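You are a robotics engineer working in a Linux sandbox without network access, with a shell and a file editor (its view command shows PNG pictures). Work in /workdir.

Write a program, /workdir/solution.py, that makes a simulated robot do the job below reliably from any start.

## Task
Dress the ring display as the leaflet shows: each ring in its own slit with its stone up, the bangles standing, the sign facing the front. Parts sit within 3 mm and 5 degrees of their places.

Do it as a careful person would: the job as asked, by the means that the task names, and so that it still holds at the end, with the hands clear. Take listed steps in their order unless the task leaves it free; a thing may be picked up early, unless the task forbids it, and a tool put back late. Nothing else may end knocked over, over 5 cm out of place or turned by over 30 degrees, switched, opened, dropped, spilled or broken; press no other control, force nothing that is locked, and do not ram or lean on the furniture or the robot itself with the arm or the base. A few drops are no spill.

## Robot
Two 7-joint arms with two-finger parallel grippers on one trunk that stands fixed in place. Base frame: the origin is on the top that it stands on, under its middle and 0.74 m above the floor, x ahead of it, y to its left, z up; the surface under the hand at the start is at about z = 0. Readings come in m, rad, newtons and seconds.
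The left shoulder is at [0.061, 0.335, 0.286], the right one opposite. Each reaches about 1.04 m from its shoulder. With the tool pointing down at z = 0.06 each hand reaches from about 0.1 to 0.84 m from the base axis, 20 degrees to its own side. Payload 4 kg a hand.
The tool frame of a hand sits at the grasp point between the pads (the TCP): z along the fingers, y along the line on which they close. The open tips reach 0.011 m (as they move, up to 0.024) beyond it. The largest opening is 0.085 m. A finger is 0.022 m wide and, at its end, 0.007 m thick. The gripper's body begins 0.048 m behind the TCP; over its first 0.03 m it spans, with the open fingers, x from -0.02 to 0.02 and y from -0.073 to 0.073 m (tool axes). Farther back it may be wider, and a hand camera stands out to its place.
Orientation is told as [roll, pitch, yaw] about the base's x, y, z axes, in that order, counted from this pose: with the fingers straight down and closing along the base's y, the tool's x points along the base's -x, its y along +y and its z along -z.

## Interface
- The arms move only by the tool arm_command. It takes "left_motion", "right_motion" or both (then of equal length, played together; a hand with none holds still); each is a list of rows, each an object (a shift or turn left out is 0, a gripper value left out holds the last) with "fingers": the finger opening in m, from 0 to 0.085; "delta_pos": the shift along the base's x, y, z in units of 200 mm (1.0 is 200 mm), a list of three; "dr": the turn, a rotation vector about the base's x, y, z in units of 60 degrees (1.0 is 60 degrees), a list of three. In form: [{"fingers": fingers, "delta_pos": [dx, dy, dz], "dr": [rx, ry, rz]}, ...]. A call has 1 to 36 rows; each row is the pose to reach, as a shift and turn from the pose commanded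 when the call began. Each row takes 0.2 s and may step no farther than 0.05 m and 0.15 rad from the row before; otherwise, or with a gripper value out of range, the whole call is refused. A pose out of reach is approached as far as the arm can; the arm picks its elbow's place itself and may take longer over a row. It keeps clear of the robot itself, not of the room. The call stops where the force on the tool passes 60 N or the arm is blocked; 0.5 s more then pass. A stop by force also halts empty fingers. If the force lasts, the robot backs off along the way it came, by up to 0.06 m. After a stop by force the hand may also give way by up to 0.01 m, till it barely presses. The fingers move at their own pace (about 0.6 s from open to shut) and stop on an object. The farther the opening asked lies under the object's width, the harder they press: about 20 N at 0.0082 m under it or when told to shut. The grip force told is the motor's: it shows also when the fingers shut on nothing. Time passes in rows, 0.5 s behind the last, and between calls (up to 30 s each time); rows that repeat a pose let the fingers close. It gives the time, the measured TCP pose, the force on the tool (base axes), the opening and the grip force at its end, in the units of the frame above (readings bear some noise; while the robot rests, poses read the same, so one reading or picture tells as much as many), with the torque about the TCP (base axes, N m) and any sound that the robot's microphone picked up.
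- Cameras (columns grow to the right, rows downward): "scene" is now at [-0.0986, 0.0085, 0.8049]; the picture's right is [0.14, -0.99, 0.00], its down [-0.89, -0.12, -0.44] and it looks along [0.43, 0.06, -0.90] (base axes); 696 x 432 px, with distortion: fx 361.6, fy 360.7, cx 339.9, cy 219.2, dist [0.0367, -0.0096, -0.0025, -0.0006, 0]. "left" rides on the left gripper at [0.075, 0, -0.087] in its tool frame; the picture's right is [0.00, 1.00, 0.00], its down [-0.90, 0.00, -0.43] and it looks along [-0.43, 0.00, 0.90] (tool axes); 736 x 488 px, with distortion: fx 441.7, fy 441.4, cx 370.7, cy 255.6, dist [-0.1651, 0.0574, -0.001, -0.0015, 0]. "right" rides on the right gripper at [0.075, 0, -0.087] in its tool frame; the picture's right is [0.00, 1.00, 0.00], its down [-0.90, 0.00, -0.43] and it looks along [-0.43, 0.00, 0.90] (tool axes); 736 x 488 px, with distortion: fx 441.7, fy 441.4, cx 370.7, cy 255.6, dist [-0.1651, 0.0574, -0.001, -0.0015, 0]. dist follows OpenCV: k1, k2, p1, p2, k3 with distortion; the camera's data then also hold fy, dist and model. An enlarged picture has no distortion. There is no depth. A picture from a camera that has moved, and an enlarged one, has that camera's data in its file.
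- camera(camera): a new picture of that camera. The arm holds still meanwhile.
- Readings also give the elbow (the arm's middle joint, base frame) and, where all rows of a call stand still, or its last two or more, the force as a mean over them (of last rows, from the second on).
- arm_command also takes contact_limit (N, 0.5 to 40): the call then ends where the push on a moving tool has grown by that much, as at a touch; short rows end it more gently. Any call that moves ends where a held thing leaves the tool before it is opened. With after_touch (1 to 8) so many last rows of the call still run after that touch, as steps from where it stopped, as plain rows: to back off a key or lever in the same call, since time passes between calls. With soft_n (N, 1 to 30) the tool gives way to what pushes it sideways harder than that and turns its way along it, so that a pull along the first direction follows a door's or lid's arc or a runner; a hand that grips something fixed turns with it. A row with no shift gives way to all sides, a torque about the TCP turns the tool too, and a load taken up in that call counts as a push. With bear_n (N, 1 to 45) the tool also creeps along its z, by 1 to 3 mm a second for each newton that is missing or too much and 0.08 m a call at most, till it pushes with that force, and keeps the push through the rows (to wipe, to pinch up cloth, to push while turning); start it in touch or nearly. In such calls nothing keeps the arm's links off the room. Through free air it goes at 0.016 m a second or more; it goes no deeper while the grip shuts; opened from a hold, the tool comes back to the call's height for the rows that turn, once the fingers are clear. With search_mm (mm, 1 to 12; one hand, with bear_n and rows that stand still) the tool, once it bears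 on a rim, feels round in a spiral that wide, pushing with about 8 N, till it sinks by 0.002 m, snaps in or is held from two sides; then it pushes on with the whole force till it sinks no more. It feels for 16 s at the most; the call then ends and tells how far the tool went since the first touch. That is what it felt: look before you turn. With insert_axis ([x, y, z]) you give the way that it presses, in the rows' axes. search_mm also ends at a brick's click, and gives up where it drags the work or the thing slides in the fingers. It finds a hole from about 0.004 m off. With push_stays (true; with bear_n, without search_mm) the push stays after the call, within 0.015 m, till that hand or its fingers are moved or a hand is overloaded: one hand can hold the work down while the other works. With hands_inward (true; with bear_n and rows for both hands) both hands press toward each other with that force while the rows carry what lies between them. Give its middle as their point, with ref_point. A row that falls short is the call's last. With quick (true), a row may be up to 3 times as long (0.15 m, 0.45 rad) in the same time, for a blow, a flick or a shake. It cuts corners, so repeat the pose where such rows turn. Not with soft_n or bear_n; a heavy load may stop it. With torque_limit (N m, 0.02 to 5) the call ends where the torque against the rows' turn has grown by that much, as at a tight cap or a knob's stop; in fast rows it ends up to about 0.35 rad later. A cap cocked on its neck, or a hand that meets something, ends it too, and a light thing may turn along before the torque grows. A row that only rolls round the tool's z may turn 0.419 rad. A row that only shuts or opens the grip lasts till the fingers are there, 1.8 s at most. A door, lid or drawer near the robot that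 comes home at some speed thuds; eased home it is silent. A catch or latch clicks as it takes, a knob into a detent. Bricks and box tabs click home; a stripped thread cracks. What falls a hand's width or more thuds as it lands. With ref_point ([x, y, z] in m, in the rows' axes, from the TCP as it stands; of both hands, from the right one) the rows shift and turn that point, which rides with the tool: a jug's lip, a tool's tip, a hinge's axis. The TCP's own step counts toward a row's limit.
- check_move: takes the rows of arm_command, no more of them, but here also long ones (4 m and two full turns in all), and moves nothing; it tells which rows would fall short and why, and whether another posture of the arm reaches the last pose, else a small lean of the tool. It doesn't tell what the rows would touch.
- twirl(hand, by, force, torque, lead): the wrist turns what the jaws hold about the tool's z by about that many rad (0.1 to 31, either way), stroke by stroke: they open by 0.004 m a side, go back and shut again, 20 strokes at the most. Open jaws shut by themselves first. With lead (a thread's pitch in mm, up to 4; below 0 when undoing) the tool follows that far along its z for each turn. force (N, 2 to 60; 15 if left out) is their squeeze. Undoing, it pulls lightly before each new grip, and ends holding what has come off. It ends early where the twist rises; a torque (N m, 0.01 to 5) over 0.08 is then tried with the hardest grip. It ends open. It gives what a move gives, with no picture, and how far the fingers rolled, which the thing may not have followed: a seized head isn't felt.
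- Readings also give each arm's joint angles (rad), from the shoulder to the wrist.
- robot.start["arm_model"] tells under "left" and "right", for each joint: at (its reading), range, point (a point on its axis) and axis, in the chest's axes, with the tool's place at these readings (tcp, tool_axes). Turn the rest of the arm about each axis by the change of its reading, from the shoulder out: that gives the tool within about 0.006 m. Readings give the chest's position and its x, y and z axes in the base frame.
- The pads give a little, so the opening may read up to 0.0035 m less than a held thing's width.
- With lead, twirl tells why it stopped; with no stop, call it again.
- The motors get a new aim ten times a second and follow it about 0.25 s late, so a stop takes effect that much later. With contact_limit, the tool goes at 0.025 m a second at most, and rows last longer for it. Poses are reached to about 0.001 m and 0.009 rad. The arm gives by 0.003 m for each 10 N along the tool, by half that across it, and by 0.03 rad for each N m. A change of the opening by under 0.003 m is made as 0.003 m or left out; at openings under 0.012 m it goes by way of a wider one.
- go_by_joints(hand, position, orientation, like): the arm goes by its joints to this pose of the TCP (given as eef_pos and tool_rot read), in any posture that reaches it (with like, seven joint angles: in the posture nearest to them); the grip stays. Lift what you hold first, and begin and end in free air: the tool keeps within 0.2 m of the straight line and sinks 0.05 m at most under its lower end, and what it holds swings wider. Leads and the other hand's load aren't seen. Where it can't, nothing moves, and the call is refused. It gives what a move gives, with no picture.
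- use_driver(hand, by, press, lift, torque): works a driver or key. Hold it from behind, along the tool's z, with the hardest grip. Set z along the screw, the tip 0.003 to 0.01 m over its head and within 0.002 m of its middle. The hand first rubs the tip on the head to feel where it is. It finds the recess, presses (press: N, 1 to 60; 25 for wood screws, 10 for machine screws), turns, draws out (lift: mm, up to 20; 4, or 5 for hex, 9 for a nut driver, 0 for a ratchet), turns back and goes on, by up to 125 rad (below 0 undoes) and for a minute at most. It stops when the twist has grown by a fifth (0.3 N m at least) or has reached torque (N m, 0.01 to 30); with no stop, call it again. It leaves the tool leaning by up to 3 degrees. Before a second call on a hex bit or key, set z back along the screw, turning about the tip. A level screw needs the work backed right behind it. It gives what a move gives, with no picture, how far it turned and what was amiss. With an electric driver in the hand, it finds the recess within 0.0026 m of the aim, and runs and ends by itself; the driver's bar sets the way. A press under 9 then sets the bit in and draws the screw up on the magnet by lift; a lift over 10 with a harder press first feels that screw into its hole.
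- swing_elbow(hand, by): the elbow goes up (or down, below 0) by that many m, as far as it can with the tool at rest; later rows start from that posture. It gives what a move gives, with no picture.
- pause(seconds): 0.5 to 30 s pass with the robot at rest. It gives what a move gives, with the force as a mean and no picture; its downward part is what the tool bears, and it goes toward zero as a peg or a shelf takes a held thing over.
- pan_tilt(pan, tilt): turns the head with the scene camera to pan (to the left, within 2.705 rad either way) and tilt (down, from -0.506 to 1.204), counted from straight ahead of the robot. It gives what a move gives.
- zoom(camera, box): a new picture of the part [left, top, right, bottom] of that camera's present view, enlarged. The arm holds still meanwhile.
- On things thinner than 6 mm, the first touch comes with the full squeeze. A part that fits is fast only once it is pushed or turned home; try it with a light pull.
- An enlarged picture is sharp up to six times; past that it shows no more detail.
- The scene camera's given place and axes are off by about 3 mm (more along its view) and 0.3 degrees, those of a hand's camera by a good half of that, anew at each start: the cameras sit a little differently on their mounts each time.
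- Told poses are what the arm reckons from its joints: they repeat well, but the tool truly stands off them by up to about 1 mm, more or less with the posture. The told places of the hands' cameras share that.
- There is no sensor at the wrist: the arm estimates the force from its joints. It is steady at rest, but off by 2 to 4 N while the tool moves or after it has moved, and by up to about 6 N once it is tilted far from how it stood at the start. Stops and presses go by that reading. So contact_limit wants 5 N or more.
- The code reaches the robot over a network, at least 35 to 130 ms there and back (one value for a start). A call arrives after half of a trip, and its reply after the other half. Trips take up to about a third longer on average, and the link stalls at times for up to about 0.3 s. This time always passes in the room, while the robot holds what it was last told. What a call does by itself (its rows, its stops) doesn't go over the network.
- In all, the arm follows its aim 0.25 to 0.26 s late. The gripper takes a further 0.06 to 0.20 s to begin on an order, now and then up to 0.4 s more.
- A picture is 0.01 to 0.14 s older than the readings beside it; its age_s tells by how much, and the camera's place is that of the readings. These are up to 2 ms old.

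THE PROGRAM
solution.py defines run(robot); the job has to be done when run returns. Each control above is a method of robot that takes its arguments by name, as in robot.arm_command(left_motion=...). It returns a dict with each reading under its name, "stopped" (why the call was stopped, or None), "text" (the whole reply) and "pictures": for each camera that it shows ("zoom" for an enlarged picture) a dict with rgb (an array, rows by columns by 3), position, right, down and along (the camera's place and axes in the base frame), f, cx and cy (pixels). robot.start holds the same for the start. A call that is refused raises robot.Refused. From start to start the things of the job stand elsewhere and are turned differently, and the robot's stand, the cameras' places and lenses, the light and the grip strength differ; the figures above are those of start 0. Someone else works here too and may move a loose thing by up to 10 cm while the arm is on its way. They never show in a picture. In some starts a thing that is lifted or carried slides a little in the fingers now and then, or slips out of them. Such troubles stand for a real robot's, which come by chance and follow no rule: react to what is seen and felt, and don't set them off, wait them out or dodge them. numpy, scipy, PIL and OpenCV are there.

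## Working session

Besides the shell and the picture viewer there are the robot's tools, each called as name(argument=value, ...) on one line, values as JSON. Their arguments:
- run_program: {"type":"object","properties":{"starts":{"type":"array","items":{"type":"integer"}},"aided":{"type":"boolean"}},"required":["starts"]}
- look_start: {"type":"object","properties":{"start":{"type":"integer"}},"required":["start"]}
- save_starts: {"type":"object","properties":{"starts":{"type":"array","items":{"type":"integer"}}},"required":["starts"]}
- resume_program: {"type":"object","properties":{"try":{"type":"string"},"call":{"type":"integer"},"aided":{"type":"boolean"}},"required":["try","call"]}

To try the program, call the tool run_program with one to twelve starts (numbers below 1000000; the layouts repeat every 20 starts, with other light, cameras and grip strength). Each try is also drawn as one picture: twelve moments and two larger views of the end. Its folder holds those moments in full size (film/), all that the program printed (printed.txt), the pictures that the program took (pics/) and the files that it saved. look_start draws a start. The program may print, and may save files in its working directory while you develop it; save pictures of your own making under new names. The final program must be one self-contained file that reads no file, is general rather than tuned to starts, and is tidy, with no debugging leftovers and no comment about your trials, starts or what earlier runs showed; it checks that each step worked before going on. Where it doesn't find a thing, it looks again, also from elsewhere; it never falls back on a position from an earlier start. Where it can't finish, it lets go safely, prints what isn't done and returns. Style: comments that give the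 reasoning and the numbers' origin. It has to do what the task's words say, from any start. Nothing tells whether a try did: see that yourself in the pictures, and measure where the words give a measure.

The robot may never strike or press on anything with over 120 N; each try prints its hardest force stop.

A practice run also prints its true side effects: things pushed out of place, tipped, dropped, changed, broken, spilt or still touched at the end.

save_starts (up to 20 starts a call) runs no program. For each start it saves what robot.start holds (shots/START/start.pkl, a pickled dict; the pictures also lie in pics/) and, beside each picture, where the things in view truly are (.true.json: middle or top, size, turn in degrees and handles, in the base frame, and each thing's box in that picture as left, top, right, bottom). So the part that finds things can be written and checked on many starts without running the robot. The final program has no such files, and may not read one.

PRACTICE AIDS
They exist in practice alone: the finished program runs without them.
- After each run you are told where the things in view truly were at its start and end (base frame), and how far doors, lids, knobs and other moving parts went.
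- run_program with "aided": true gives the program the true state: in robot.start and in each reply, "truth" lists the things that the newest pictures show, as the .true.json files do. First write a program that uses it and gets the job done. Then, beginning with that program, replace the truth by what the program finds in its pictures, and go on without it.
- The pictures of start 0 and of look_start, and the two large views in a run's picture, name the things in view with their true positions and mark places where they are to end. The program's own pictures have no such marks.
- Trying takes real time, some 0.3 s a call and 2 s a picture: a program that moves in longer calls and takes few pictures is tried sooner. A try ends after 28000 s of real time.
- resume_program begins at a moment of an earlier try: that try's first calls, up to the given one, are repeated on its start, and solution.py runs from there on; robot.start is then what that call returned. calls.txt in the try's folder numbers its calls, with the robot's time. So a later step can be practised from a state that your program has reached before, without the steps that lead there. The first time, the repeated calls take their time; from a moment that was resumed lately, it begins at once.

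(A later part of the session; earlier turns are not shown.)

```bash
cd /workdir && cat src/30* src/40*
```

```text
# ---------------------------------------------------------------- vision

BLURS = (12, 8, 5, 3, 1.8, 1)   # px; a fit goes from coarse to fine
CLUTTER = 0.3                   # the edge support that a wrong pose gets by chance
BORDER = np.array([40, 20])     # px; straightening a barrel-shaped picture pushes its rim outward
TINT = 0.25                     # the right colour counts about as much as a clear outline


class View:
    """A picture as an ideal pinhole camera at a known pose would have taken it."""

    def __init__(self, rgb, usable, camera, focal, centre):
        self.rgb, self.usable, self.camera, self.focal = rgb, usable, camera, focal
        self.centre = np.array(centre, float)
        self.fields = {}

    @classmethod
    def of(cls, picture, camera=None):
        if camera is None:
            camera = told_camera(picture)
        rgb, focal = picture["rgb"], picture["f"]
        centre = np.array([picture["cx"], picture["cy"]])
        usable = np.full(rgb.shape[:2], 255, np.uint8)
        if "dist" in picture:
            lens = np.array([[focal, 0, centre[0]], [0, picture["fy"], centre[1]], [0, 0, 1]])
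            centre = centre + BORDER
            ideal = np.array([[focal, 0, centre[0]], [0, focal, centre[1]], [0, 0, 1]])
            maps = cv2.initUndistortRectifyMap(lens, np.array(picture["dist"], float), None, ideal,
                                               tuple(rgb.shape[1::-1] + 2 * BORDER), cv2.CV_32FC1)
            rgb = cv2.remap(rgb, *maps, cv2.INTER_CUBIC, borderMode=cv2.BORDER_REPLICATE)
            usable = cv2.remap(usable, *maps, cv2.INTER_NEAREST)
        return cls(rgb, cv2.erode(usable, np.ones((5, 5)), borderValue=0), camera, focal, centre)

    @property
    def eye(self):
        return self.camera[:3, 3]

    @property
    def lens(self):
        return np.array([[self.focal, 0, self.centre[0]], [0, self.focal, self.centre[1]], [0, 0, 1]])

    def pixels(self, local):
        """Where points in the camera's own frame show."""
        return local[..., :2] / np.maximum(local[..., 2:], 1) * self.focal + self.centre

    def project(self, points):
        return self.pixels(apply(inv(self.camera), points))

    def rays(self, pixels):
        flat = (pixels - self.centre) / self.focal
        return np.concatenate([flat, np.ones_like(flat[..., :1])], -1) @ self.camera[:3, :3].T

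    def at_height(self, pixels, z):
        rays = self.rays(pixels)
        return self.eye + rays * (z - self.eye[2])[..., None] / np.minimum(rays[..., 2:], -0.05)

    def shows(self, pixels):
        return lookup(self.usable, pixels, cv2.INTER_NEAREST) > 0

    def blank(self, points, margin=3):
        """Leave out the part of the picture that a convex body covers."""
        local = apply(inv(self.camera), points)
        if local[:, 2].min() > 5:
            hull = cv2.convexHull(np.clip(self.pixels(local), -9999, 9999).astype(np.int32))
            cv2.fillConvexPoly(self.usable, hull, 0)
            cv2.polylines(self.usable, [hull], True, 0, 2 * margin)

    @cached_property
    def edgels(self):
        """Edge points, found to a part of a pixel, with their doubled direction."""
        # Logarithms make an edge in the hand's shadow count like one in the light.
        image = cv2.GaussianBlur(np.log(self.rgb.astype(np.float32) + 20), (0, 0), 0.9)
        gx, gy = (cv2.Scharr(image, -1, dx, 1 - dx, scale=1 / 32) for dx in (1, 0))
        tensor = cv2.GaussianBlur(np.dstack([(gx * gx - gy * gy).sum(2), 2 * (gx * gy).sum(2)]), (0, 0), 0.6)
        strength = np.sqrt(cv2.magnitude(tensor[..., 0].copy(), tensor[..., 1].copy()))
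        grain = max(2.5 * np.median(strength), 0.006)
        rows, columns = np.nonzero((strength > 0.6 * grain) & (self.usable > 0))
        doubled, here = unit(tensor[rows, columns]), strength[rows, columns]
        heading = np.arctan2(doubled[:, 1], doubled[:, 0]) / 2
        across = np.stack([np.cos(heading), np.sin(heading)], 1)
        where = np.stack([columns, rows], 1)
        before, after = lookup(strength, where - across), lookup(strength, where + across)
        ridge = (here > before) & (here >= after)
        offset = 0.5 * (before - after)[ridge] / (before - 2 * here + after)[ridge]
        # The soft rim of a shadow does not stand out from the slope beside it.
        beside = np.minimum(lookup(strength, where - 3 * across), lookup(strength, where + 3 * across))
        weight = 1 / (1 + (grain / np.maximum(here - beside, 1e-4)[ridge]) ** 3)
        return where[ridge] + across[ridge] * offset[:, None], doubled[ridge] * weight[:, None]

    def keeping(self, which):
        rest = View(self.rgb, self.usable, self.camera, self.focal, self.centre)
        rest.edgels = [values[which] for values in self.edgels]
        return rest

    def edges(self, blur):
        """The edgels blurred so that a clear line peaks at 1, as a map of doubled directions."""
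        if blur not in self.fields:
            self.fields[blur] = spread_edgels(*self.edgels, self.usable.shape, blur)
        return self.fields[blur]


def overhead(views, area, z, grain):
    """One view, looking straight down with `grain` mm a pixel, of the area (x0, y0, x1, y1)
    at height z, put together from views that were all taken from the same place."""
    eye = views[0].eye
    width, height = int((area[3] - area[1]) / grain), int((area[2] - area[0]) / grain)
    camera = pose(eye)
    camera[:3, :3] = np.column_stack([-Y, -X, -Z])
    whole = View(None, None, camera, (eye[2] - z) / grain, (np.array(area[:1:-1]) - eye[1::-1]) / grain)
    total, weights = np.zeros((height, width, 3), np.float32), np.zeros((height, width, 1), np.float32)
    for view in views:
        warp = view.lens @ view.camera[:3, :3].T @ camera[:3, :3] @ inv(whole.lens)
        # Each fades out toward its rim, so that unlike exposures leave no seam.
        fade = cv2.distanceTransform(view.usable, cv2.DIST_L2, 3).clip(0, 40) ** 2
        rgb, fade = (cv2.warpPerspective(image, warp, (width, height), flags=how | cv2.WARP_INVERSE_MAP)
                     for image, how in ((view.rgb, cv2.INTER_CUBIC), (fade, cv2.INTER_LINEAR)))
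        total += rgb * fade[..., None]
        weights += fade[..., None]
    whole.rgb = (total / np.maximum(weights, 1e-3)).round().astype(np.uint8)
    whole.usable = cv2.erode((weights[..., 0] > 4).astype(np.uint8), np.ones((5, 5)), borderValue=0)
    return whole


def told_camera(picture):
    camera = pose(np.array(picture["position"]) * 1000)
    axes = np.column_stack([picture[axis] for axis in ("right", "down", "along")])
    camera[:3, :3] = Rotation.from_matrix(axes).as_matrix()
    return camera


def lookup(image, pixels, how=cv2.INTER_LINEAR):
    """The image's values at an array of (column, row) positions, 0 outside."""
    flat = np.clip(pixels, -9, 30000).astype(np.float32).reshape(-1, 2)
    count = len(flat)
    grid = np.resize(flat, (count // 1024 + 1, 1024, 2))    # OpenCV limits a map's width
    values = cv2.remap(image, grid, None, how)
    return values.reshape((-1,) + image.shape[2:])[:count].reshape(pixels.shape[:-1] + image.shape[2:])


def spread_edgels(where, doubled, shape, blur):
    height, width = shape
    image = np.zeros((height * width, 2), np.float32)
    where = np.clip(where, 0, (width - 1.01, height - 1.01))
    whole, part = where.astype(int), where % 1
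    for step in itertools.product((0, 1), repeat=2):
        share = np.where(step, part, 1 - part).prod(1)
        np.add.at(image, (whole + step) @ (1, width), (doubled * share[:, None]).astype(np.float32))
    image = cv2.GaussianBlur(image.reshape(height, width, 2), (0, 0), blur) * np.float32(2.6 * blur)
    return image / np.maximum(norm(image, axis=2, keepdims=True) / np.float32(1.3), 1)


def agreement(edges, normals):
    """How well edge map values back up lines with these normals; 0 from 30 degrees off."""
    nx, ny = normals[..., 0], normals[..., 1]
    along = edges[..., 0] * (nx * nx - ny * ny) + edges[..., 1] * 2 * nx * ny
    return np.maximum(2 * along - np.hypot(edges[..., 0], edges[..., 1]), 0)


class Sighting:
    """A shape's edges as one view would show them, at each of a stack of poses."""

    def __init__(self, view, shape, poses, others=()):
        self.view, self.shape = view, shape
        eyes = apply(inv(poses), view.eye[None])
        points, planes = shape.outline(eyes)
        # An edge that only just peeps out would borrow the support of the edge before it.
        aside = 0.09 * norm(eyes, axis=-1, keepdims=True) * planes
        self.behind = shape.hides(points, eyes + aside, own=True) | shape.hides(points, eyes - aside, own=True)
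        world = apply(poses, points)
        for other in others:
            into = inv(other.pose)
            self.behind |= other.shape.hides(apply(into, world), apply(into, view.eye[None]))
        self.seen = ~self.behind & view.shows(view.project(world))

    def drawn(self, poses):
        """Each edge point's pixel, its normal in the picture, and how many px it moves along
        that normal with a shift and turn of the shape in its own frame."""
        view = self.view
        to_camera = inv(view.camera) @ poses
        points, planes = self.shape.outline(apply(inv(poses), view.eye[None]))
        local = apply(to_camera, points)
        normals = (planes @ np.swapaxes(to_camera[:, :3, :3], 1, 2))[..., :2]
        length = norm(normals, axis=-1, keepdims=True) + 1e-9
        slopes = np.concatenate([planes, np.cross(points, planes)], -1)
        slopes *= view.focal / (np.maximum(local[..., 2:], 1) * length)
        return view.pixels(local), normals / length, slopes

    def measure(self, poses, blur):
        """Each edge point's support, the way to the edge near it in px, and its slopes."""
        pixels, normals, slopes = self.drawn(poses)
        probes = pixels + np.array([-blur, 0, blur])[:, None, None, None] * normals
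        before, here, after = agreement(lookup(self.view.edges(blur), probes), normals)
        # For a blurred line the probes' centroid lies at 0.55 of the way to it.
        way = blur * (after - before) / (before + here + after + 0.05) / 0.55
        return np.minimum(here, 1) * self.seen, way, slopes


@dataclass
class Fit:
    pose: np.ndarray
    quality: float      # mean support of the edges that should show, 0 to 1
    coverage: float     # the share of the shape's edges that should show, summed over views
    score: float


def fit(shape, views, guesses, shift, turn, others=(), tries=24, axes=np.eye(3)):
    """The pose of a shape that best explains the views.

    shift and turn tell how far off a guess may be, along and about the given axes.
    Many tries start about the guesses and slide down ever less blurred edge maps. Blur
    merges neighbouring edges, so at each step the worse tries start anew near the better.
    """
    guesses = np.reshape(guesses, (-1, 4, 4))
    slack = np.concatenate([np.broadcast_to(shift, 3), np.broadcast_to(turn, 3)])
    scale = max(view.focal / norm(view.eye - guesses[0, :3, 3]) for view in views)
    reach = scale * max(slack[:3].max(), slack[3:].max() * shape.radius / 2)
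    blurs = [blur for blur in BLURS if blur <= max(0.7 * reach, 3)]
    random = np.random.default_rng(0)
    poses = origins = guesses

    def strain():
        turns = rotvec(poses @ inv(origins))
        return np.hstack([(poses - origins)[:, :3, 3] @ axes, turns @ axes]) / slack

    for blur in blurs:
        which = np.arange(max(tries, len(poses))) % len(poses)
        jitter = random.normal(size=(len(which), 6)) * slack * min(0.9, 2.5 * blur / reach)
        jitter[:len(poses)] = 0
        poses, origins = nudged(poses[which], jitter[:, :3] @ axes.T, jitter[:, 3:] @ axes.T), origins[which]
        sightings = [Sighting(view, shape, poses, others) for view in views]
        # Neighbouring points err together: a view is worth some 40 separate ones.
        worth = 40 / len(shape.points) / (0.4 * blur) ** 2
        for _ in range(4):
            prior = np.zeros((len(poses), 6, 6))
            prior[:, :3, :3] = prior[:, 3:, 3:] = axes.T @ poses[:, :3, :3]
            prior /= slack[:, None]
            matrix = np.swapaxes(prior, 1, 2) @ prior
            pull = -np.swapaxes(prior, 1, 2) @ strain()[..., None]
            for sighting in sightings:
                support, way, slopes = sighting.measure(poses, blur)
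                weighted = np.swapaxes(slopes * (worth * support)[..., None], 1, 2)
                matrix, pull = matrix + weighted @ slopes, pull + weighted @ way[..., None]
            step = np.linalg.solve(matrix, pull)[..., 0]
            poses = poses @ pose(step[:, :3], step[:, 3:])
        backed = sum(sighting.measure(poses, blur)[0].mean(1) for sighting in sightings)
        shown = sum(sighting.seen.mean(1) for sighting in sightings)
        scores = backed - CLUTTER * shown - 0.003 * (strain() ** 2).sum(1)
        # Tries that have met count once.
        order = np.argsort(-scores)
        marks = apply(poses[order], corners(shape.bounds))
        met = norm(marks[:, None] - marks, axis=3).max(2) < 0.5 * blur / scale
        order = order[~np.tril(met, -1).any(1)][:len(poses) // 2]
        poses, origins = poses[order], origins[order]
    best = order[0]
    return Fit(poses[0], backed[best] / max(shown[best], 0.05), shown[best], scores[best])


def unexplained(view, things):
    """The view without the edgels that these things account for."""
    where, doubled = view.edgels
    tree, keep = KDTree(where), np.ones(len(where), bool)
    for thing in things:
        sighting = Sighting(view, thing.shape, thing.pose[None])
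        pixels, normals, _ = (values[sighting.seen] for values in sighting.drawn(thing.pose[None]))
        pairs = KDTree(pixels).sparse_distance_matrix(tree, 15, output_type="ndarray")
        point, edgel = pairs["i"], pairs["j"]
        keep[edgel[(abs(np.sum((where[edgel] - pixels[point]) * normals[point], 1)) < 2.2)
                   & (agreement(unit(doubled[edgel]), normals[point]) > 0.5)]] = False
    return view.keeping(keep)


def steady(view, earlier):
    """A hand's view with only the edgels that stayed in place as it moved: those of its load."""
    where, doubled = view.edgels
    return view.keeping(np.sum(lookup(earlier.edges(1), where) * unit(doubled), 1) > 0.12)


def likeness(rgb, colour):
    """How like a colour the values are, from 0 to 1. Shade matters less than hue."""
    ratios = np.log((rgb + np.float32(5)) / np.float32(colour + 5))
    shade = ratios.mean(-1, keepdims=True)
    return np.exp(-(((ratios - 0.7 * shade) / 0.2) ** 2).sum(-1))


def match(view, shape, at, colour):
    """How well a shape at that pose has that colour. A glint may cover half of its tinted points."""
    pixels = view.project(apply(at, shape.tinted))
    values = np.sort(likeness(lookup(view.rgb, pixels), colour) * view.shows(pixels))
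    return values[len(values) // 3:].mean()


def sweep(shape, view, stances, blur, colour=None):
    """Poses of a shape that an overhead view hints at, the likeliest first.

    The shape's edges slide over the view in each stance (a turn and a height). They are
    drawn anew for each tile of the view, since a thing's sides show more toward the rim.
    """
    stride, (height, width) = max(int(0.8 * blur), 2), view.usable.shape
    scale = view.focal / view.eye[2] / stride
    size = int(view.eye[2] / 6 * scale)
    margin = size + int(3 * shape.radius * scale)
    # One map for each of twelve edge directions, an empty one for hidden points, one for colour.
    edges = view.edges(blur)[::stride, ::stride]
    maps = [np.minimum(agreement(edges, np.float32([np.cos(angle), np.sin(angle)])), 1) - np.float32(CLUTTER)
            for angle in np.arange(12) * np.pi / 12]
    maps.append(0 * maps[0])
    if colour is not None:
        maps.append(np.float32(TINT) * likeness(view.rgb[::stride, ::stride], colour))
    maps = np.pad(maps, ((0, 0), (margin, margin), (margin, margin)), constant_values=-CLUTTER)
    windows = sliding_window_view(maps, (size, size), (1, 2))

    def slid(which, pixels):
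        places = np.clip(np.round(pixels / stride).astype(int) + margin - size // 2, 0,
                         np.array(windows.shape[2:0:-1]) - 1)
        return np.array([windows[one, at[:, 1], at[:, 0]].mean(0) for one, at in zip(which, places)])

    hints = []
    for corner in itertools.product(range(0, width // stride, size), range(0, height // stride, size)):
        poses = stances.copy()
        poses[:, :3, 3] = view.at_height((np.array(corner) + size // 2) * stride, stances[:, 2, 3])
        sighting = Sighting(view, shape, poses)
        pixels, normals, _ = sighting.drawn(poses)
        directions = np.round(np.arctan2(normals[..., 1], normals[..., 0]) * 12 / np.pi).astype(int) % 12
        scores = slid(np.where(sighting.behind, 12, directions), pixels)
        if colour is not None:
            scores += slid([13] * len(poses), view.project(apply(poses, shape.tinted)))
        best = scores.max(0)
        for row, column in np.argwhere((best == cv2.dilate(best, np.ones((9, 9)))) & (best > 0)):
            hint = stances[scores[:, row, column].argmax()].copy()
            hint[:3, 3] = view.at_height((np.array(corner) + (column, row)) * stride, hint[2, 3])
            hints.append((best[row, column], hint))
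    return [hint for _, hint in sorted(hints, key=lambda scored: -scored[0])]


# ---------------------------------------------------------------- gripper

OPEN = 85
DOWN = pose(turn=np.pi * Y)     # fingers down, closing along y, the camera toward the robot

# Tool frame: the body, its flange, the cable plug, the two cameras and the wrist.
HAND_BOXES = np.array([box(20, 42, (-95, -48)), box(36, 36, (-355, -95)), box((-60, -35), 16, (-125, -80)),
                       box((55, 98), 19, (-117, -78)), box((35, 78), 47, (-165, -130))])


def tip(gap):
    """How far the fingertips reach beyond the TCP: they swing on links 57.5 long."""
    return np.sqrt(57.5 ** 2 - (gap / 2 - 5.7) ** 2) - 33


def mirrored(boxes):
    return np.array(list(boxes) + [np.sort(a_box * (1, -1, 1), axis=0) for a_box in boxes])


def finger_boxes(gap):
    """Both fingers: the pad, its backing, and the links, which widen toward the body."""
    y, z = gap / 2, tip(gap)
    return mirrored([box(11, (y, y + 7.4), (z - 38, z)),
                     box(8, (y + 7, y + 13.5), (z - 42, z - 6)),
                     box(14, (y, y + 22), (z - 50, z - 34)),
                     box(15, (y, y + 33), (z - 62, z - 42)),
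                     box(17, (y, y + 45 - gap / 6), (z - 75, z - 54)),
                     box(20, (12, 66 + gap / 12), (-85, -48 - gap / 20))])


def hand_boxes(gap):
    return np.vstack([finger_boxes(gap), HAND_BOXES])


def finger_outline(gap):
    """The edges of the pads that stand against the background in the hand's own camera."""
    inner, outer, end, edges = gap / 2 - 0.15, gap / 2 + 6.5, tip(gap), []
    for side in (1, -1):
        # The tip's corner is rounded.
        right, left = sorted((side * (inner + 1.3), side * (outer - 1)))
        edges += [line((6.5, right, end - 4.5), (6.5, left, end - 4.5), 0.5, 4.5),
                  line((11, side * outer, end - 12), (11, side * outer, end - 4), 2),
                  line((-10.6, side * inner, end - 30), (-10.6, side * inner, end - 5), 2),
                  line((-7, side * inner, end), (7, side * inner, end), 1.5)]
    return Shape(edges, finger_boxes(gap), opaque=())
```

```bash
cd /workdir && cat src/50* src/60*
```

```text
# ---------------------------------------------------------------- arms

# From the robot's arm model: the two long links, and the wrist's place in the tool frame.
UPPER_ARM, FOREARM, WRIST = 420.8, 314.3, np.array([0, 0, -309.5])
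# The elbow's limits keep the wrist between 245 and 735 from the shoulder.
NEAREST, FARTHEST = 255, 718
WRIST_BEND = 2.04
HUB = (330, 0)      # well within the reach of both arms


class Arm:
    def __init__(self, robot, side):
        self.robot, self.side = robot, side
        self.shoulder = np.array([60., 330 if side == "left" else -330, 286])
        self.bias = np.zeros(3)     # brings this arm's readings into agreement with the stand's pose
        self.calibrated = self.parked = False
        self.load = self.hold = None    # the part in the fingers, and its pose in the tool frame
        self.failed = []            # tool poses that did not work out
        self.read(robot.start)
        self.aim = self.pose        # the commanded pose, from which rows are counted
        self.mount = inv(self.pose) @ told_camera(robot.start["pictures"][side])

    def read(self, reply):
        turn = Rotation.from_euler("xyz", reply[self.side + "_tool_rot"]).as_rotvec()
        self.pose = pose(np.array(reply[self.side + "_eef_pos"]) * 1000 + self.bias, turn) @ DOWN
        self.gap = reply[self.side + "_finger_gap"] * 1000
        self.force = np.array(reply[self.side + "_wrist_force"])
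        self.twist = np.pi - np.sign(self.shoulder[1]) * reply[self.side + "_joint angles"][6]
        if self.load:
            self.load.pose = self.pose @ self.hold

    def shift(self, by):
        """Take the tool to stand elsewhere than its readings say."""
        self.bias, self.pose, self.aim = self.bias + by, nudged(self.pose, by), nudged(self.aim, by)

    def body(self, tools):
        """The boxes of the hand and its load at each of the tool poses."""
        parts = [placed_boxes(tools @ self.hold, self.load.shape.solids)] if self.load else []
        return np.concatenate([placed_boxes(tools, hand_boxes(self.gap))] + parts, axis=-3)

    def rows(self, poses):
        rows, last = [], np.zeros(3)
        for shift, turn in zip((poses - self.aim)[:, :3, 3], rotvec(poses @ inv(self.aim))):
            # A turn has to count on past half a circle, not jump to the other sense.
            last = min(turn, turn - 2 * np.pi * unit(turn), key=lambda option: norm(option - last))
            rows.append({"delta_pos": (shift / 200).tolist(), "dr": (last / (60 * DEG)).tolist()})
        return rows

    def command(self, rows, **options):
        try:
            reply = self.robot.arm_command(**{self.side + "_motion": rows}, **options)
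        except self.robot.Refused as refusal:
            raise Trouble(f"the {self.side} arm refused: {refusal}") from None
        self.read(reply)
        return reply["stopped"]

    def follow(self, poses, touch=None):
        """Pass through the poses. Returns whether a touch of that many N ended it early."""
        options = {"contact_limit": touch} if touch else {}
        self.parked = False
        while len(poses):
            leg, poses = poses[:36], poses[36:]
            stopped = self.command(self.rows(leg), **options)
            touched = bool(stopped) and "as much as was asked" in stopped
            distance, angle = apart(leg[-1], self.pose)
            lost = touched or stopped or distance > (4 if touch else 2.5) or angle > 2 * DEG
            if touched:
                # The commanded pose stays on the line, as far along as the tool got.
                way = between(self.aim, leg[-1], 0.1)
                self.aim = way[apart(way, self.pose)[0].argmin()]
            elif lost:
                self.aim = self.pose
            else:
                # The tool scatters about the commanded pose, so a reading corrects that only in part.
                share = 0 if touch else 0.25
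                self.aim = nudged(leg[-1], share * (self.pose - leg[-1])[:3, 3], share * rotvec(self.pose @ inv(leg[-1])))
            if self.load and (self.gap < self.shut_at / 2 or stopped and "left the tool" in stopped):
                part, self.load = self.load, None
                part.lose()
                raise Trouble(f"the {part.name} slipped out of the fingers")
            if touched:
                return True
            if lost:
                raise Trouble(f"the {self.side} arm stopped short: {stopped or 'out of reach'}")
        return False

    def go(self, goal, step=45, touch=None):
        return self.follow(between(self.aim, goal, step), touch)

    def fingers(self, gap):
        self.command([{"fingers": float(np.clip(gap, 0, OPEN)) / 1000}])

    def picture(self):
        # The arm creeps on by some tenths of a mm after a move.
        self.read(self.robot.pause(seconds=0.5))
        return self.robot.camera(camera=self.side)["pictures"][self.side]

    def view(self, picture, fingers=False):
        view = View.of(picture, self.pose @ self.mount)
        if not fingers:
            for a_box in finger_boxes(self.gap):
                view.blank(apply(self.pose, corners(a_box)), 2)
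        return view

    def look(self):
        return self.view(self.picture())

    def calibrate(self, picture):
        """Correct the camera's place on the tool by where the open fingers show. That puts
        its error near zero just where it matters, between the fingertips."""
        found = fit(finger_outline(self.gap), [self.view(picture, True)], self.pose, 2.5, 0.01 * DEG, tries=60)
        if found.quality > 0.55:
            self.mount = inv(found.pose) @ self.pose @ self.mount
        return found.quality > 0.55

    def posture(self, tools):
        """For tool poses, with the elbow up: the room left to the reach's limits in mm, and
        the last joint's angle, which cannot pass through 0."""
        out = tools[:, :3, :3] @ WRIST + tools[:, :3, 3] - self.shoulder
        span = norm(out, axis=1, keepdims=True)
        ahead = (span ** 2 + UPPER_ARM ** 2 - FOREARM ** 2) / (2 * span)
        up = unit(Z - unit(out) * unit(out)[:, 2:])
        elbow = ahead * unit(out) + np.sqrt(np.maximum(UPPER_ARM ** 2 - ahead ** 2, 0)) * up
        hinge = np.cross(out - elbow, tools[:, :3, 2])
        bend = angle_between(out - elbow, tools[:, :3, 2])
        room = np.min([span[:, 0] - NEAREST, FARTHEST - span[:, 0], 200 * (WRIST_BEND - bend)], 0)
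        twist = np.arctan2(-np.sum(hinge * tools[:, :3, 0], 1), np.sum(hinge * tools[:, :3, 1], 1))
        return room, twist % (2 * np.pi)

    def effort(self, tools):
        """What speaks against tool poses: nearness to the arm's limits, and earlier failures.
        The arm moves its elbow as it likes, which shifts the last joint by up to 0.35 rad."""
        room, twist = self.posture(tools)
        ease = np.minimum(room, 100 * (np.pi - abs(twist - np.pi) - 0.35))
        cost = np.where(ease > 0, np.maximum(50 - ease, 0) / 8 + 0.3 * abs(twist - np.pi), np.inf)
        for failure in self.failed:
            distance, angle = apart(failure, tools)
            cost += 5 * np.exp(-(distance / 50) ** 2 - (angle / (25 * DEG)) ** 2)
        return cost

    def pulled_into_reach(self, tools):
        """A path's poses, shifted level so that the wrist is neither too near nor too far."""
        out = tools[:, :3, :3] @ WRIST + tools[:, :3, 3] - self.shoulder
        radius, span = norm(out[:, :2], axis=1), norm(out, axis=1)
        near, far = (np.sqrt(np.maximum(limit ** 2 - out[:, 2] ** 2, 0))
                     for limit in (min(NEAREST, *span[[0, -1]]), max(FARTHEST, *span[[0, -1]])))
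        # Close over the shoulder the first joint would have to whip round.
        wanted = np.clip(radius, np.maximum(near, min(215, *radius[[0, -1]])), far)
        return nudged(tools, out * (1, 1, 0) * (wanted / radius - 1)[:, None])

    def path(self, stops, goal):
        """Poses through the stops (x, y, z and the share of the turn made by then), turning
        to the goal the way round that the last joint allows."""
        leans = [swing(-Z, end[:3, 2]) for end in (self.aim, goal)]
        yaws = [rotvec(pose(turn=-lean) @ end @ DOWN)[2] for lean, end in zip(leans, (self.aim, goal))]

        def poses_for(yaw):
            angle = abs(yaw) + norm(leans[1] - leans[0])
            legs = [np.linspace(a, b, int(max(norm(b[:3] - a[:3]) / 14, angle * (b - a)[3] / 0.06)) + 1, False)
                    for a, b in zip(stops, stops[1:])]
            places, share = np.split(np.vstack(legs + [stops[-1]]), [3], axis=1)
            return self.pulled_into_reach(pose(places, leans[0] + share * (leans[1] - leans[0]))
                                          @ pose(turn=Z * (yaws[0] + share * yaw)) @ DOWN)

        short = (yaws[1] - yaws[0] + np.pi) % (2 * np.pi) - np.pi
        twist = np.unwrap(self.posture(poses_for(short))[1])
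        twist += 2 * np.pi * round((self.twist - twist[0]) / (2 * np.pi))
        return poses_for(short - 2 * np.pi * np.floor(twist[-1] / (2 * np.pi)))[1:]

    def route(self, goal, obstacles):
        """The lowest way to the goal that keeps the hand and its load clear of the obstacles:
        straight, else over them, else by way of the hub, where there is room to turn."""
        ends = np.array([self.aim, goal])
        clear_ends = clearance(self.body(ends), obstacles, 13)
        start, end = ends[:, :3, 3]
        for lift, detour in sorted(itertools.product((0, 15, 30, 50, 75, 110, 160, 230), (False, True)),
                                   key=lambda way: way[0] + 70 * way[1]):
            first, last = np.maximum((start[2], end[2]), min(start[2], end[2]) + lift)
            middle = [(*HUB, first, 0), (*HUB, last, 1)] if detour else []
            poses = self.path(np.array([(*start, 0), (*start[:2], first, 0), *middle,
                                        (*end[:2], last, 1), (*end, 1)]), goal)
            # The hand may start and end close to things, but must gain room as it leaves them.
            from_ends = norm(poses[:, None, :2, 3] - ends[:, :2, 3], axis=2)
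            wanted = np.minimum((clear_ends - 1 + 0.1 * from_ends).min(1), 12)
            if (clearance(self.body(poses), obstacles, 13) >= wanted).all():
                poses = thinned(self.aim, poses)
                if self.reaches(poses):
                    return poses
        return None

    def reaches(self, poses):
        """Whether the robot itself expects to get through the poses."""
        picked = poses[np.linspace(0, len(poses) - 1, min(len(poses), 36)).round().astype(int)]
        reply = self.robot.check_move(**{self.side + "_motion": self.rows(picked)})
        return "fall short" not in reply["text"]


def thinned(start, poses):
    """As few of the poses as the limits of a row allow. The arm cuts corners, so these come twice."""
    kept, skipped = [start], []
    for one, following in zip(poses, poses[1:]):
        skipped.append(one[:3, 3])
        distance, angle = apart(kept[-1], following)
        heading = unit((following - kept[-1])[:3, 3])
        aside = norm(np.cross(np.array(skipped) - kept[-1][:3, 3], heading), axis=1).max()
        if distance > 45 or angle > 0.13 or aside > 2:
            corner = angle_between((one - kept[-1])[:3, 3], (following - one)[:3, 3]) > 45 * DEG
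            kept.extend(list(between(kept[-1], one)) + [one] * int(corner))
            skipped = []
    return np.array(kept[1:] + list(between(kept[-1], poses[-1])))


# ---------------------------------------------------------------- parts and their places

@dataclass(eq=False)
class Grip:
    tool: np.ndarray        # the tool's pose in the part's frame, with the fingers shut on it
    width: float
    cost: float = 0
    flat: bool = False      # the part lies so flat that the fingertips first feel for the ground


def pinches(point, closing, down, width, depth, cost=0, leans=(0,), flat=False):
    """Grips at a point, with the camera on either side. The fingers reach `depth` past the
    point; where they lean about the closing line, their leading corner does."""
    grips = []
    for lean, side in itertools.product(np.array(leans) * DEG, (1, -1)):
        tool = pose(point)
        tool[:3, :3] = np.column_stack([side * np.cross(closing, down), side * closing, down])
        inset = (depth - 11 * abs(np.sin(lean))) / np.cos(lean)
        grips.append(Grip(tool @ pose(turn=lean * Y) @ pose((inset - tip(width)) * Z), width, cost, flat))
    return grips


def all_round(grips, count):
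    """The grips repeated about the part's x."""
    return [replace(grip, tool=pose(turn=angle * X) @ grip.tool)
            for angle in np.linspace(0, 2 * np.pi, count, endpoint=False) for grip in grips]


def stances(turns, count, height, span=2 * np.pi):
    """Each of the turns at `count` headings."""
    headings = pose(height * Z, np.linspace(0, span, count, endpoint=False)[:, None] * Z)
    return (headings[:, None] @ pose(turn=turns).reshape(-1, 4, 4)).reshape(-1, 4, 4)


@dataclass(eq=False)
class Kind:
    shape: Shape
    grips: list
    stances: np.ndarray     # how it may be found lying about
    rests: np.ndarray       # how it can be laid down, on ground at z = 0
    play: tuple = (0.8, 0.8, 0.15, 0.15, 0.15, 1)     # mm and degrees by which it varies in its seat
    blur: float = 5         # px for the search: about a tenth of its size
    least: float = 0.42     # the least quality of a true fit in a hand's camera
    homes: list = field(default_factory=list)       # its slots in the holders, on the stand
    sunk: float = 0         # how deep it stands in these
    turns: np.ndarray = field(default_factory=lambda: pose(turn=[0 * Z, np.pi * Z]))    # that leave it alike


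LEANS = (-36, -24, -12, 0, 12, 24, 36)


def box_kind(shape, grips):
    """Such parts lie level, or tilted across the board's edge."""
    half = -shape.bounds[0, 2]
    grips = grips + [replace(grip, tool=pose(turn=np.pi * Z) @ grip.tool) for grip in grips if grip.cost]
    return Kind(shape, grips, stances(np.array([-13, 0, 13])[:, None] * DEG * X, 30, half + 7, np.pi),
                stances(0 * Z, 4, half, np.pi))


def ring_kind(shape, head, width):
    """A ring goes into its slit held by the head; the fingertips must end above the band's
    shoulders. A lying ring rests on its head and the far side of its band."""
    grips = [Grip(grip.tool @ pose(aside * X), width, abs(aside) / 3 + abs(lean) / 12)
             for lean in LEANS for aside in (-7, 0, 7)
             for grip in pinches((head - 3.3) * Z, Y, -Z, width, 11 * abs(np.sin(lean * DEG)), leans=[lean])]
    slope = (width / 2 - 1.8) / (head + 10.3)
    lying = pose((1.55 + 10.3 * slope) * Z, (np.pi / 2 - slope) * Y)
    ahead, _, up = lying[:3, :3]
    depth = lying[2, 3] - 0.5
    for angle in (-30, 0, 30):
        turn = pose(turn=up * angle * DEG)[:3, :3]
        grips += pinches(turn @ ahead * -5, turn @ Y, -up, 20.6, depth, abs(angle) / 15, flat=True)
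    for aside in (-5, 0, 5):
        grips += pinches(3.2 * ahead + aside * Y, ahead, -up, 27, depth, 3 + abs(aside) / 5, flat=True)
    grips += [replace(grip, tool=pose(turn=np.pi * Z) @ grip.tool) for grip in grips if grip.flat]
    tilts = np.array([80, 55, 30])[:, None] * DEG * Y
    return Kind(shape, grips, np.vstack([stances(tilts, 24, 13), stances(0 * Z, 8, 25, np.pi)]),
                stances(0 * Z, 8, 0) @ lying, play=(0.3, 0.3, 0.25, 2, 2, 1.5), blur=1.8, least=0.26, sunk=9,
                homes=[holder + (x, 0, 1.5) for holder in RING_HOLDERS for x in HOLDER_SLITS])


FRAMES = box_kind(FRAME, [grip for x in (0, 15, 30) for grip in pinches((x, 0, 9.1), Y, -Z, 44.7, 10, x / 12, LEANS)]
                  + [grip for x in (0, 25) for grip in pinches((x, 21.3, 9.1), Y, -Z, 2.1, 10, 6 + x / 12, LEANS)]
                  + pinches((47.85, 0, 9.1), X, -Z, 2.1, 10, 7, LEANS[1:-1]))
PADS = box_kind(PAD, [grip for x in (0, 15, 30) for grip in pinches((x, 0, 9), Y, -Z, 39, 7, x / 10, LEANS)])
BLOCKS = box_kind(BLOCK, [grip for x in (0, 12, 22) for grip in pinches((x, 0, 13), Y, -Z, 58, 14, x / 8, LEANS)]
                  + [grip for y in (0, 15) for grip in pinches((0, y, 13), X, -Z, 70, 14, 1 + y / 8, LEANS)])
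RINGS, PEARL_RINGS = ring_kind(RING, 13.3, 12.4), ring_kind(PEARL_RING, 13.9, 10)
BANGLES = Kind(BANGLE,
               all_round(pinches(30.7 * Z, X, -Z, 6, 14), 24)
               + all_round([grip for down in (X, -X) for grip in pinches(-4 * Z, Y, down, 61.4, 2.5, flat=True)
                            + pinches(-29.7 * Z, Z, down, 2, 2.5, 3, flat=True)], 12),
               np.vstack([stances(np.pi / 2 * Y, 1, 10), stances([72 * DEG * Y, 55 * DEG * Y, 0 * Y], 12, 22)]),
               stances(np.pi / 2 * Y, 1, 3), play=(0.4, 0.4, 0.3, 1, 2, 1.5), blur=3, least=0.35, sunk=13,
               homes=[BANGLE_HOLDER + (x, 0, 20.3) for x in HOLDER_SLOTS],
               turns=(pose(turn=[0 * Z, np.pi * Z])[:, None]
                      @ pose(turn=np.arange(0, 360, 12)[:, None] * DEG * X)).reshape(-1, 4, 4))
FACE_UP_OR_DOWN = [np.pi / 2 * Y, -np.pi / 2 * Y]
SIGNS = Kind(SIGN,
             [grip for y in (-15, 0, 15) for grip in pinches((0, y, 37.5), X, -Z, 3, 18, abs(y) / 8, LEANS[1:-1])]
             + [grip for down in (X, -X) for grip in pinches(-5 * Z, Y, down, 70, 1, flat=True)
                + pinches(0 * Z, Z, down, 75, 1, 3, flat=True)],
             stances(FACE_UP_OR_DOWN + [72 * DEG * Y, -72 * DEG * Y], 36, 12), stances(FACE_UP_OR_DOWN, 8, 1.5),
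             play=(0.4, 0.6, 0.2, 0.2, 3, 0.5), blur=3, sunk=10, homes=[SIGN_HOLDER + (0, 0, 22.5)], turns=np.eye(4)[None])

# Red, green and blue of the stones and bangles, as shares of those of the deck's top.
COLOURS = {"orange": (0.93, 0.59, 0.33), "red": (0.84, 0.35, 0.39), "pink": (0.91, 0.53, 0.78),
           "pearl": (1.11, 1.2, 1.44), "black": (0.38, 0.33, 0.36), "purple": (0.63, 0.4, 0.99),
           "green": (0.39, 0.72, 0.5), "blue": (0.38, 0.44, 0.96),
           "gold": (0.87, 0.79, 0.66), "silver": (0.83, 0.82, 0.86)}


@dataclass(eq=False)
class Thing:
    name: str
    shape: Shape
    pose: np.ndarray = None     # None while it is not known

    def solids(self):
        return placed_boxes(self.pose, self.shape.solids)


@dataclass(eq=False)
class Place:
    host: Thing
    offset: np.ndarray          # the part's pose in the host's frame
    depth: float = 0            # how far it goes in below the rim
    drop: float = 0             # how far above its seat the fingers have to let it go
    cost: float = 0

    @property
    def pose(self):
        return self.host.pose @ self.offset


class Part(Thing):
    def __init__(self, name, kind, place):
        super().__init__(name, kind.shape)
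        self.kind, self.place = kind, place
        self.colour, self.sort = COLOURS.get(name.split()[0]), name.split()[-1]
        self.checked = False    # whether a hand's camera has seen it where it is
        self.last = None        # where it was before it was lost
        self.missed = []        # where a hand's camera has looked for it in vain

    def lose(self):
        if self.pose is not None:
            self.last, self.pose, self.checked = self.pose, None, False

    def take_best(self, tries, least):
        """Take the pose of the best-backed of some fits, if that is backed well enough."""
        for evidence, found in tries:
            if evidence > least:
                least, self.pose = evidence, found.pose

    def alike(self, at):
        """That one of the poses which look the same as `at` that is nearest to its own."""
        poses = at @ self.kind.turns
        nearest = poses[apart(poses, self.pose)[1].argmin()]
        if self.kind is BANGLES:
            nearest = nearest @ pose(turn=rotvec(inv(nearest) @ self.pose) * X)
        return nearest

    def sits(self):
        """Whether it is in its place, with a margin for the cameras' error."""
        if self.pose is None or self.place.host.pose is None:
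            return False
        distance, angle = apart(self.alike(self.place.pose), self.pose)
        return distance < 2.3 and angle < 4.3 * DEG


def leaflet_steps(stand):
    """The parts with their places, in the leaflet's order. Its rows run from front to back."""
    frames = [Part("frame", FRAMES, Place(stand, pose((*recess.mean(0)[:2], 4.5)), 5)) for recess in FRAME_RECESSES]
    pads = [Part("pad", PADS, Place(frame, pose(3.5 * Z), 14.6, 4.5)) for frame in frames]
    rows = ("orange", "red", "pink", "pearl"), ("black", "purple", "green", "blue")
    rings = [Part(stone + " ring", PEARL_RINGS if stone == "pearl" else RINGS, Place(pad, pose((x, 0, 10)), 9.3))
             for pad, row in zip(pads, rows) for stone, x in zip(row, SLITS)]
    block = Part("block", BLOCKS, Place(stand, pose((*BLOCK_RECESS.mean(0)[:2], 8)), 5))
    bangles = [Part(metal + " bangle", BANGLES, Place(block, pose((x, 0, 31.3)), 12.4))
               for metal, x in zip(("gold", "silver"), BANGLE_SLOTS)]
    sign = Part("sign", SIGNS, Place(stand, pose(SOCKET + 38.5 * Z), 10))
    return frames + pads + rings + [block] + bangles + [sign]
```

```bash
cd /workdir && cat src/70* src/80*
```

```text
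# ---------------------------------------------------------------- what is on the table

WORK_AREA = (40, -640, 560, 580)
# The table top, the arms' pedestals and the head's mast.
FIXED = [box((-200, 900), 900, (-50, 0)), box((-70, 35), 40, (0, 900))] + [
    part + (60, y, 0) for y in (-330, 330) for part in (box(48, 24, (0, 345)), box(36, 36, (0, 345)), box(24, 48, (0, 345)))]


class Table:
    def __init__(self, robot):
        self.robot = robot
        self.stand, self.leaflet, self.basket = Thing("stand", STAND), Thing("leaflet", LEAFLET), Thing("basket", BASKET)
        self.parts = leaflet_steps(self.stand)

    def things(self, without=None):
        return [thing for thing in [self.stand, self.leaflet, self.basket] + self.parts
                if thing.pose is not None and thing is not without]

    def near(self, point, without=None):
        """The things that can hide some of a part at this point."""
        return [thing for thing in self.things(without) if norm(thing.pose[:3, 3] - point) < thing.shape.radius + 90]

    def obstacles(self, without=None):
        if self.stand.pose is None:
            # Before the first look: nothing stands over 120 high but the leaflet at the back.
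            room = placed_boxes(np.eye(4), np.array([box((0, 900), 900, (0, 120)), box((400, 900), 450, (0, 270))]))
        else:
            # The table stands in a corner, with walls to the left and behind.
            room = placed_boxes(self.stand.pose, np.array([box(900, (640, 900), 900), box((430, 900), 900, 900)]))
        return np.vstack([placed_boxes(np.eye(4), np.array(FIXED)), room]
                         + [thing.solids() for thing in self.things(without)])

    def clutter(self, without):
        """The obstacles that stand above the felt."""
        solids = self.obstacles(without)
        return solids[solids[:, 0, 2] > DECK_TOP + FELT]

    def zoom(self, wide, points):
        pixels = wide.project(points) - BORDER
        size = np.array(wide.usable.shape[::-1]) - 2 * BORDER
        corner_box = [*np.clip(pixels.min(0), 0, size - 20), *np.clip(pixels.max(0), 20, size)]
        return View.of(self.robot.zoom(camera="scene", box=[int(edge) for edge in corner_box])["pictures"]["zoom"])

    def survey(self):
        """Look over the table with the scene camera: check what is known, find what is not."""
        self.robot.pan_tilt(pan=0., tilt=1.2)
        wide = View.of(self.robot.camera(camera="scene")["pictures"]["scene"])
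        xs, ys = np.linspace(*WORK_AREA[::2], 3), np.linspace(*WORK_AREA[1::2], 5)
        tiles = [self.zoom(wide, corners(box((x0 - 12, x1 + 12), (y0 - 12, y1 + 12), (20, 20))))
                 for x0, x1 in zip(xs, xs[1:]) for y0, y1 in zip(ys, ys[1:])]
        view = overhead(tiles, WORK_AREA, 20, 0.7)
        guesses = sweep(DECK, view, pose(DECK_TOP * Z, np.arange(-45, 46, 5)[:, None] * DEG * Z), 8)[:3]
        found = fit(STAND, [view], guesses, 5, DEG) if guesses else None
        if found is None or found.quality < 0.45:
            raise Trouble("the deck is not to be seen")
        if self.stand.pose is None:
            # The camera judges distance worst, but the stand is known to lie flat on the table.
            self.stand.pose = pose(view.at_height(view.project(found.pose[None, :3, 3])[0], np.array(DECK_TOP)),
                                   rotvec(found.pose) * Z)
        correction = self.stand.pose @ inv(found.pose)
        if self.leaflet.pose is None:
            behind = self.zoom(wide, apply(self.stand.pose, corners(box((150, 360), 330, (-20, 260)))))
            behind.camera, wide.camera = correction @ behind.camera, correction @ wide.camera
            self.find_neighbours(behind, wide)
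        view.camera = correction @ view.camera
        view = overhead([view], WORK_AREA, 20, 0.7)
        self.white = self.deck_colour(view)
        self.blank_neighbours(view)
        for part in self.parts:
            if part.pose is not None:
                evidence, found = self.weigh(part, view, part.pose)
                if found.coverage > 0.25 and (evidence < 0.07 or apart(found.pose, part.pose)[0] > 2.5):
                    part.lose()
        self.search(view)

    def find_neighbours(self, behind, wide):
        """The leaflet leans back by 30 degrees behind the board; the basket is to its right."""
        def spread(xs, ys, z):
            return self.stand.pose @ np.array([pose((x, y, z - DECK_TOP), turn * DEG * Z)
                                               for x in xs for y in ys for turn in (-6, 0, 6)])

        guesses = spread(range(170, 261, 30), range(-150, 151, 30), 2) @ pose(turn=29 * DEG * Y)
        self.leaflet.pose = fit(LEAFLET, [behind], guesses, (20, 20, 2), (0.01, 0.02, 0.07)).pose
        guesses = spread(range(95, 216, 30), range(-560, -469, 30), 0)
        self.basket.pose = fit(BASKET, [wide], guesses, (20, 20, 2), (0.005, 0.005, 0.07)).pose

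    def blank_neighbours(self, view):
        view.blank(apply(self.leaflet.pose, corners(box(0, 212, (-2, 303)))))
        view.blank(apply(self.basket.pose, corners(box(136, 111, (0, 90)))))

    def deck_colour(self, view):
        """The median colour of the deck's rim, which no part covers."""
        pixels = view.project(apply(self.stand.pose, rim(box(69, 116, 0), 5)[:, :3]))
        return np.median(lookup(view.rgb, pixels[view.shows(pixels)]), axis=0)

    def match(self, part, view, at):
        """How like the part's own the colour at that pose is."""
        return match(view, part.shape, at, self.white * part.colour) if part.colour else 1

    def weigh(self, part, view, guess, shift=0.8, turn=2 * DEG, tries=12):
        """Fit a part near a guess, and tell how much speaks for its being there."""
        found = fit(part.shape, [view], guess, shift, turn, self.near(guess[:3, 3], part), tries)
        doubt = 0.08 * sum(norm(found.pose[:3, 3] - at) < 12 for at in part.missed)
        return found.score + (TINT * self.match(part, view, found.pose) if part.colour else 0) - doubt, found

    def vacant(self, part, at):
        """Whether a part at this pose would be clear of the other parts, slots aside."""
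        others = [other for other in self.parts if other.pose is not None and other is not part]
        hosts = [other for other in others if other.shape is part.place.host.shape
                 and norm(at[:2, 3] - other.pose[:2, 3]) < other.shape.radius]
        solids = [other.solids() for other in others if other not in hosts]
        return not solids or clearance(placed_boxes(at[None], part.shape.solids), np.vstack(solids), 1)[0] > -2

    def ready(self, part):
        """Whether the part's place is there and free."""
        host = part.place.host
        return (host is self.stand or host.sits()) and self.vacant(part, part.place.pose)

    def seats(self, part):
        """The free places, in the holders and on the deck, that are made for such a part."""
        places = [Place(self.stand, pose(home), part.kind.sunk) for home in part.kind.homes]
        places += [other.place for other in self.parts
                   if other.sort == part.sort and other.place.host.pose is not None]
        return [place for place in places if self.vacant(part, place.pose)]

    def search(self, view):
        """Look for the lost parts in an overhead view: in the slots first, then anywhere."""
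        view = unexplained(view, [Thing("deck", DECK, self.stand.pose)])
        for part in self.parts:
            if part.pose is None and part.kind.homes:
                part.take_best([self.weigh(part, view, seat.pose) for seat in self.seats(part)
                                if self.match(part, view, seat.pose) > 0.4], 0.15)
        for part in self.parts:
            if part.pose is None:
                rest = unexplained(view, [other for other in self.parts if other.pose is not None])
                colour = self.white * part.colour if part.colour else None
                hints = sweep(part.shape, rest, part.kind.stances, part.kind.blur, colour)[:12]
                rough = [self.weigh(part, rest, self.rested(part, hint, view.eye), (3, 3, 1.5), 6 * DEG)
                         for hint in hints]
                # A closer try at the first hint and at the best two of the rough fits.
                rough = rough[:1] + sorted(rough[1:], key=lambda one: -one[0])[:2]
                tries = [self.weigh(part, rest, self.rested(part, found.pose, view.eye), (3, 3, 1.5), 8 * DEG, 60)
                         for _, found in rough] + [self.weigh(part, rest, seat.pose) for seat in self.seats(part)]
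                part.take_best([one for one in tries if self.vacant(part, one[1].pose)], 0.13)

    def rested(self, part, guess, eye):
        """The guess moved along the line of sight until the part rests on something."""
        way = unit(guess[:3, 3] - eye)
        poses = nudged(guess, np.arange(25, -60, -1)[:, None] * way)
        free = clearance(placed_boxes(poses, part.shape.solids), self.obstacles(part), 1) > -1.5
        return poses[free.argmax()] if free.any() else guess


# ---------------------------------------------------------------- choosing grips

@dataclass
class Plan:
    """How an arm takes a part and where it brings it: to a place, or to the other hand's grip."""
    arm: Arm
    grip: Grip
    goal: np.ndarray        # the part's pose there
    place: Place = None
    next_grip: Grip = None


def hand_room(tools, gap, obstacles):
    """The room round a hand at these poses. It is taken 2 mm back, since it may well end
    near the ground, but not near a wall."""
    return clearance(placed_boxes(tools @ pose(-2 * Z), hand_boxes(gap)), obstacles, 5)


def opening(tool, width, obstacles):
    """As wide an opening round a part as its neighbours allow."""
    gaps = [min(width + 2 * spare, OPEN) for spare in (6, 5, 4, 3, 2)]
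    rooms = [hand_room(tool[None], gap, obstacles)[0] for gap in gaps]
    return next(gap for gap, room in zip(gaps, rooms) if room > min(2.5, rooms[-1] - 0.4))


class Planner:
    def __init__(self, table, arms):
        self.table, self.arms = table, arms

    def rate(self, part, poses, grips, steepest=45 * DEG):
        """The cost of each arm's holding the part at each pose by each grip; inf where it cannot."""
        tools = (poses[:, None] @ np.array([grip.tool for grip in grips])).reshape(-1, 4, 4)
        widths = np.tile([grip.width for grip in grips], len(poses))
        lean = angle_between(tools[:, :3, 2], -Z)
        costs = np.full((len(self.arms), len(tools)), np.inf)
        upright = lean < steepest
        if upright.any():
            costs[:, upright] = [arm.effort(tools[upright]) + (lean[upright] / (15 * DEG)) ** 2 for arm in self.arms]
        obstacles, possible = self.table.obstacles(part), np.isfinite(costs).any(0)
        for width in set(widths[possible]):
            which = possible & (widths == width)
            room = hand_room(tools[which], width + 4, obstacles)
            costs[:, which] += np.where(room > 1, 1.5 * (5 - room), np.inf)
        return costs.reshape(len(self.arms), len(poses), len(grips))

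    def plan(self, part):
        """The best way on for a part: to its place, else to the other hand, else to a refuge."""
        holding = [arm.load is part for arm in self.arms]
        if any(holding):
            arm = self.arms[holding.index(True)]
            grips, taking = [Grip(inv(arm.hold), arm.gap)], np.where(holding, 0, np.inf)[:, None]
        else:
            grips = part.kind.grips
            # An arm that is at work goes on, unless the other does clearly better.
            taking = (self.rate(part, part.pose[None], grips)[:, 0] + [grip.cost for grip in grips]
                      + [[2 * arm.parked] for arm in self.arms])
            possible = np.isfinite(taking).any(0)
            grips, taking = list(np.array(grips)[possible]), taking[:, possible]
        plan = None
        if grips and self.table.ready(part):
            plan = self.direct(part, grips, taking, [part.place]) or self.handover(part, grips, taking)
        if grips and not plan:
            plan = self.direct(part, grips, taking, self.refuges(part))
        if not plan:
            raise Trouble(f"no grip or no way for the {part.name}")
        return plan

    def direct(self, part, grips, taking, places):
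        if not places:
            return None
        turns = part.kind.turns
        goals = np.vstack([nudged(place.pose, place.drop * Z) @ turns for place in places])
        costs = self.rate(part, goals, grips) + taking[:, None]
        costs += np.repeat([place.cost for place in places], len(turns))[:, None]
        if np.isinf(costs).all():
            return None
        arm, goal, grip = np.unravel_index(costs.argmin(), costs.shape)
        return Plan(self.arms[arm], grips[grip], goals[goal], places[goal // len(turns)])

    def handover(self, part, grips, taking):
        seconds = part.kind.grips
        goals = nudged(part.place.pose, part.place.drop * Z) @ part.kind.turns
        putting = self.rate(part, goals, seconds).min(1) + [grip.cost for grip in seconds]
        ways = [np.array([grip.tool[:3, 2] for grip in some]) for some in (grips, seconds)]
        # The hands meet in a V of about a right angle.
        spread = (angle_between(ways[0][:, None], ways[1]) - np.pi / 2) / (30 * DEG)
        costs = taking[:, :, None] + putting[::-1, None] + np.where(abs(spread) < 1, 2 * spread ** 2, np.inf)
        for rank in np.argsort(costs, axis=None)[:min(np.isfinite(costs).sum(), 300)]:
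            giver, first, second = np.unravel_index(rank, costs.shape)
            meeting = self.meeting(part, giver, grips[first], seconds[second])
            if meeting is not None:
                return Plan(self.arms[giver], grips[first], meeting, next_grip=seconds[second])
        return None

    def meeting(self, part, giver, first, second):
        """A pose in the air at which one hand can take the part from the other, or None.
        The hands form a V, each leaning toward its own side."""
        ways = first.tool[:3, 2], second.tool[:3, 2]
        hands = [placed_boxes(grip.tool, hand_boxes(grip.width + 9)) for grip in (first, second)]
        if clearance(hands[0][None], hands[1], 5)[0] < 2.5:
            return None
        up, left = -unit(ways[0] + ways[1]), unit(ways[1] - ways[0]) * np.sign(self.arms[giver].shoulder[1])
        level = np.eye(4)
        level[:3, :3] = [np.cross(left, up), left, up]
        poses = np.array([pose((x, y, z), turn * DEG * Z) @ level for x in (260, 310, 360) for y in (-70, 0, 70)
                          for z in (90, 120, 160, 200) for turn in (-25, 0, 25)])
        costs = self.rate(part, poses, [first, second], 65 * DEG)
        costs = costs[giver, :, 0] + costs[1 - giver, :, 1] + poses[:, 2, 3] / 40
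        # Both hands need room to come and go.
        obstacles = self.table.obstacles(part)
        for grip in (first, second):
            costs[clearance(placed_boxes(poses @ grip.tool, hand_boxes(OPEN)), obstacles, 20) < 15] = np.inf
        return poses[costs.argmin()] if np.isfinite(costs).any() else None

    def refuges(self, part):
        """Where a part can wait: in a free slot of its holder, or lying in the open on the felt."""
        stand = self.table.stand
        places = [seat for seat in self.table.seats(part) if seat.host is stand and part.kind.homes]
        spots = pose([(x, y, FELT + 3) for x in range(-50, 101, 25) for y in range(-300, 301, 25)])
        room = clearance(placed_boxes(stand.pose @ spots, box(1, 1, 1)[None]), self.table.clutter(part), 110)
        room -= 0.03 * norm(apply(stand.pose, spots[:, :3, 3])[:, :2] - HUB, axis=1)
        for spot in np.argsort(-room)[:3]:
            if room[spot] > part.shape.radius - 5:
                places += [Place(stand, nudged(spots[spot], -3 * Z) @ rest, cost=4) for rest in part.kind.rests]
        return places
```

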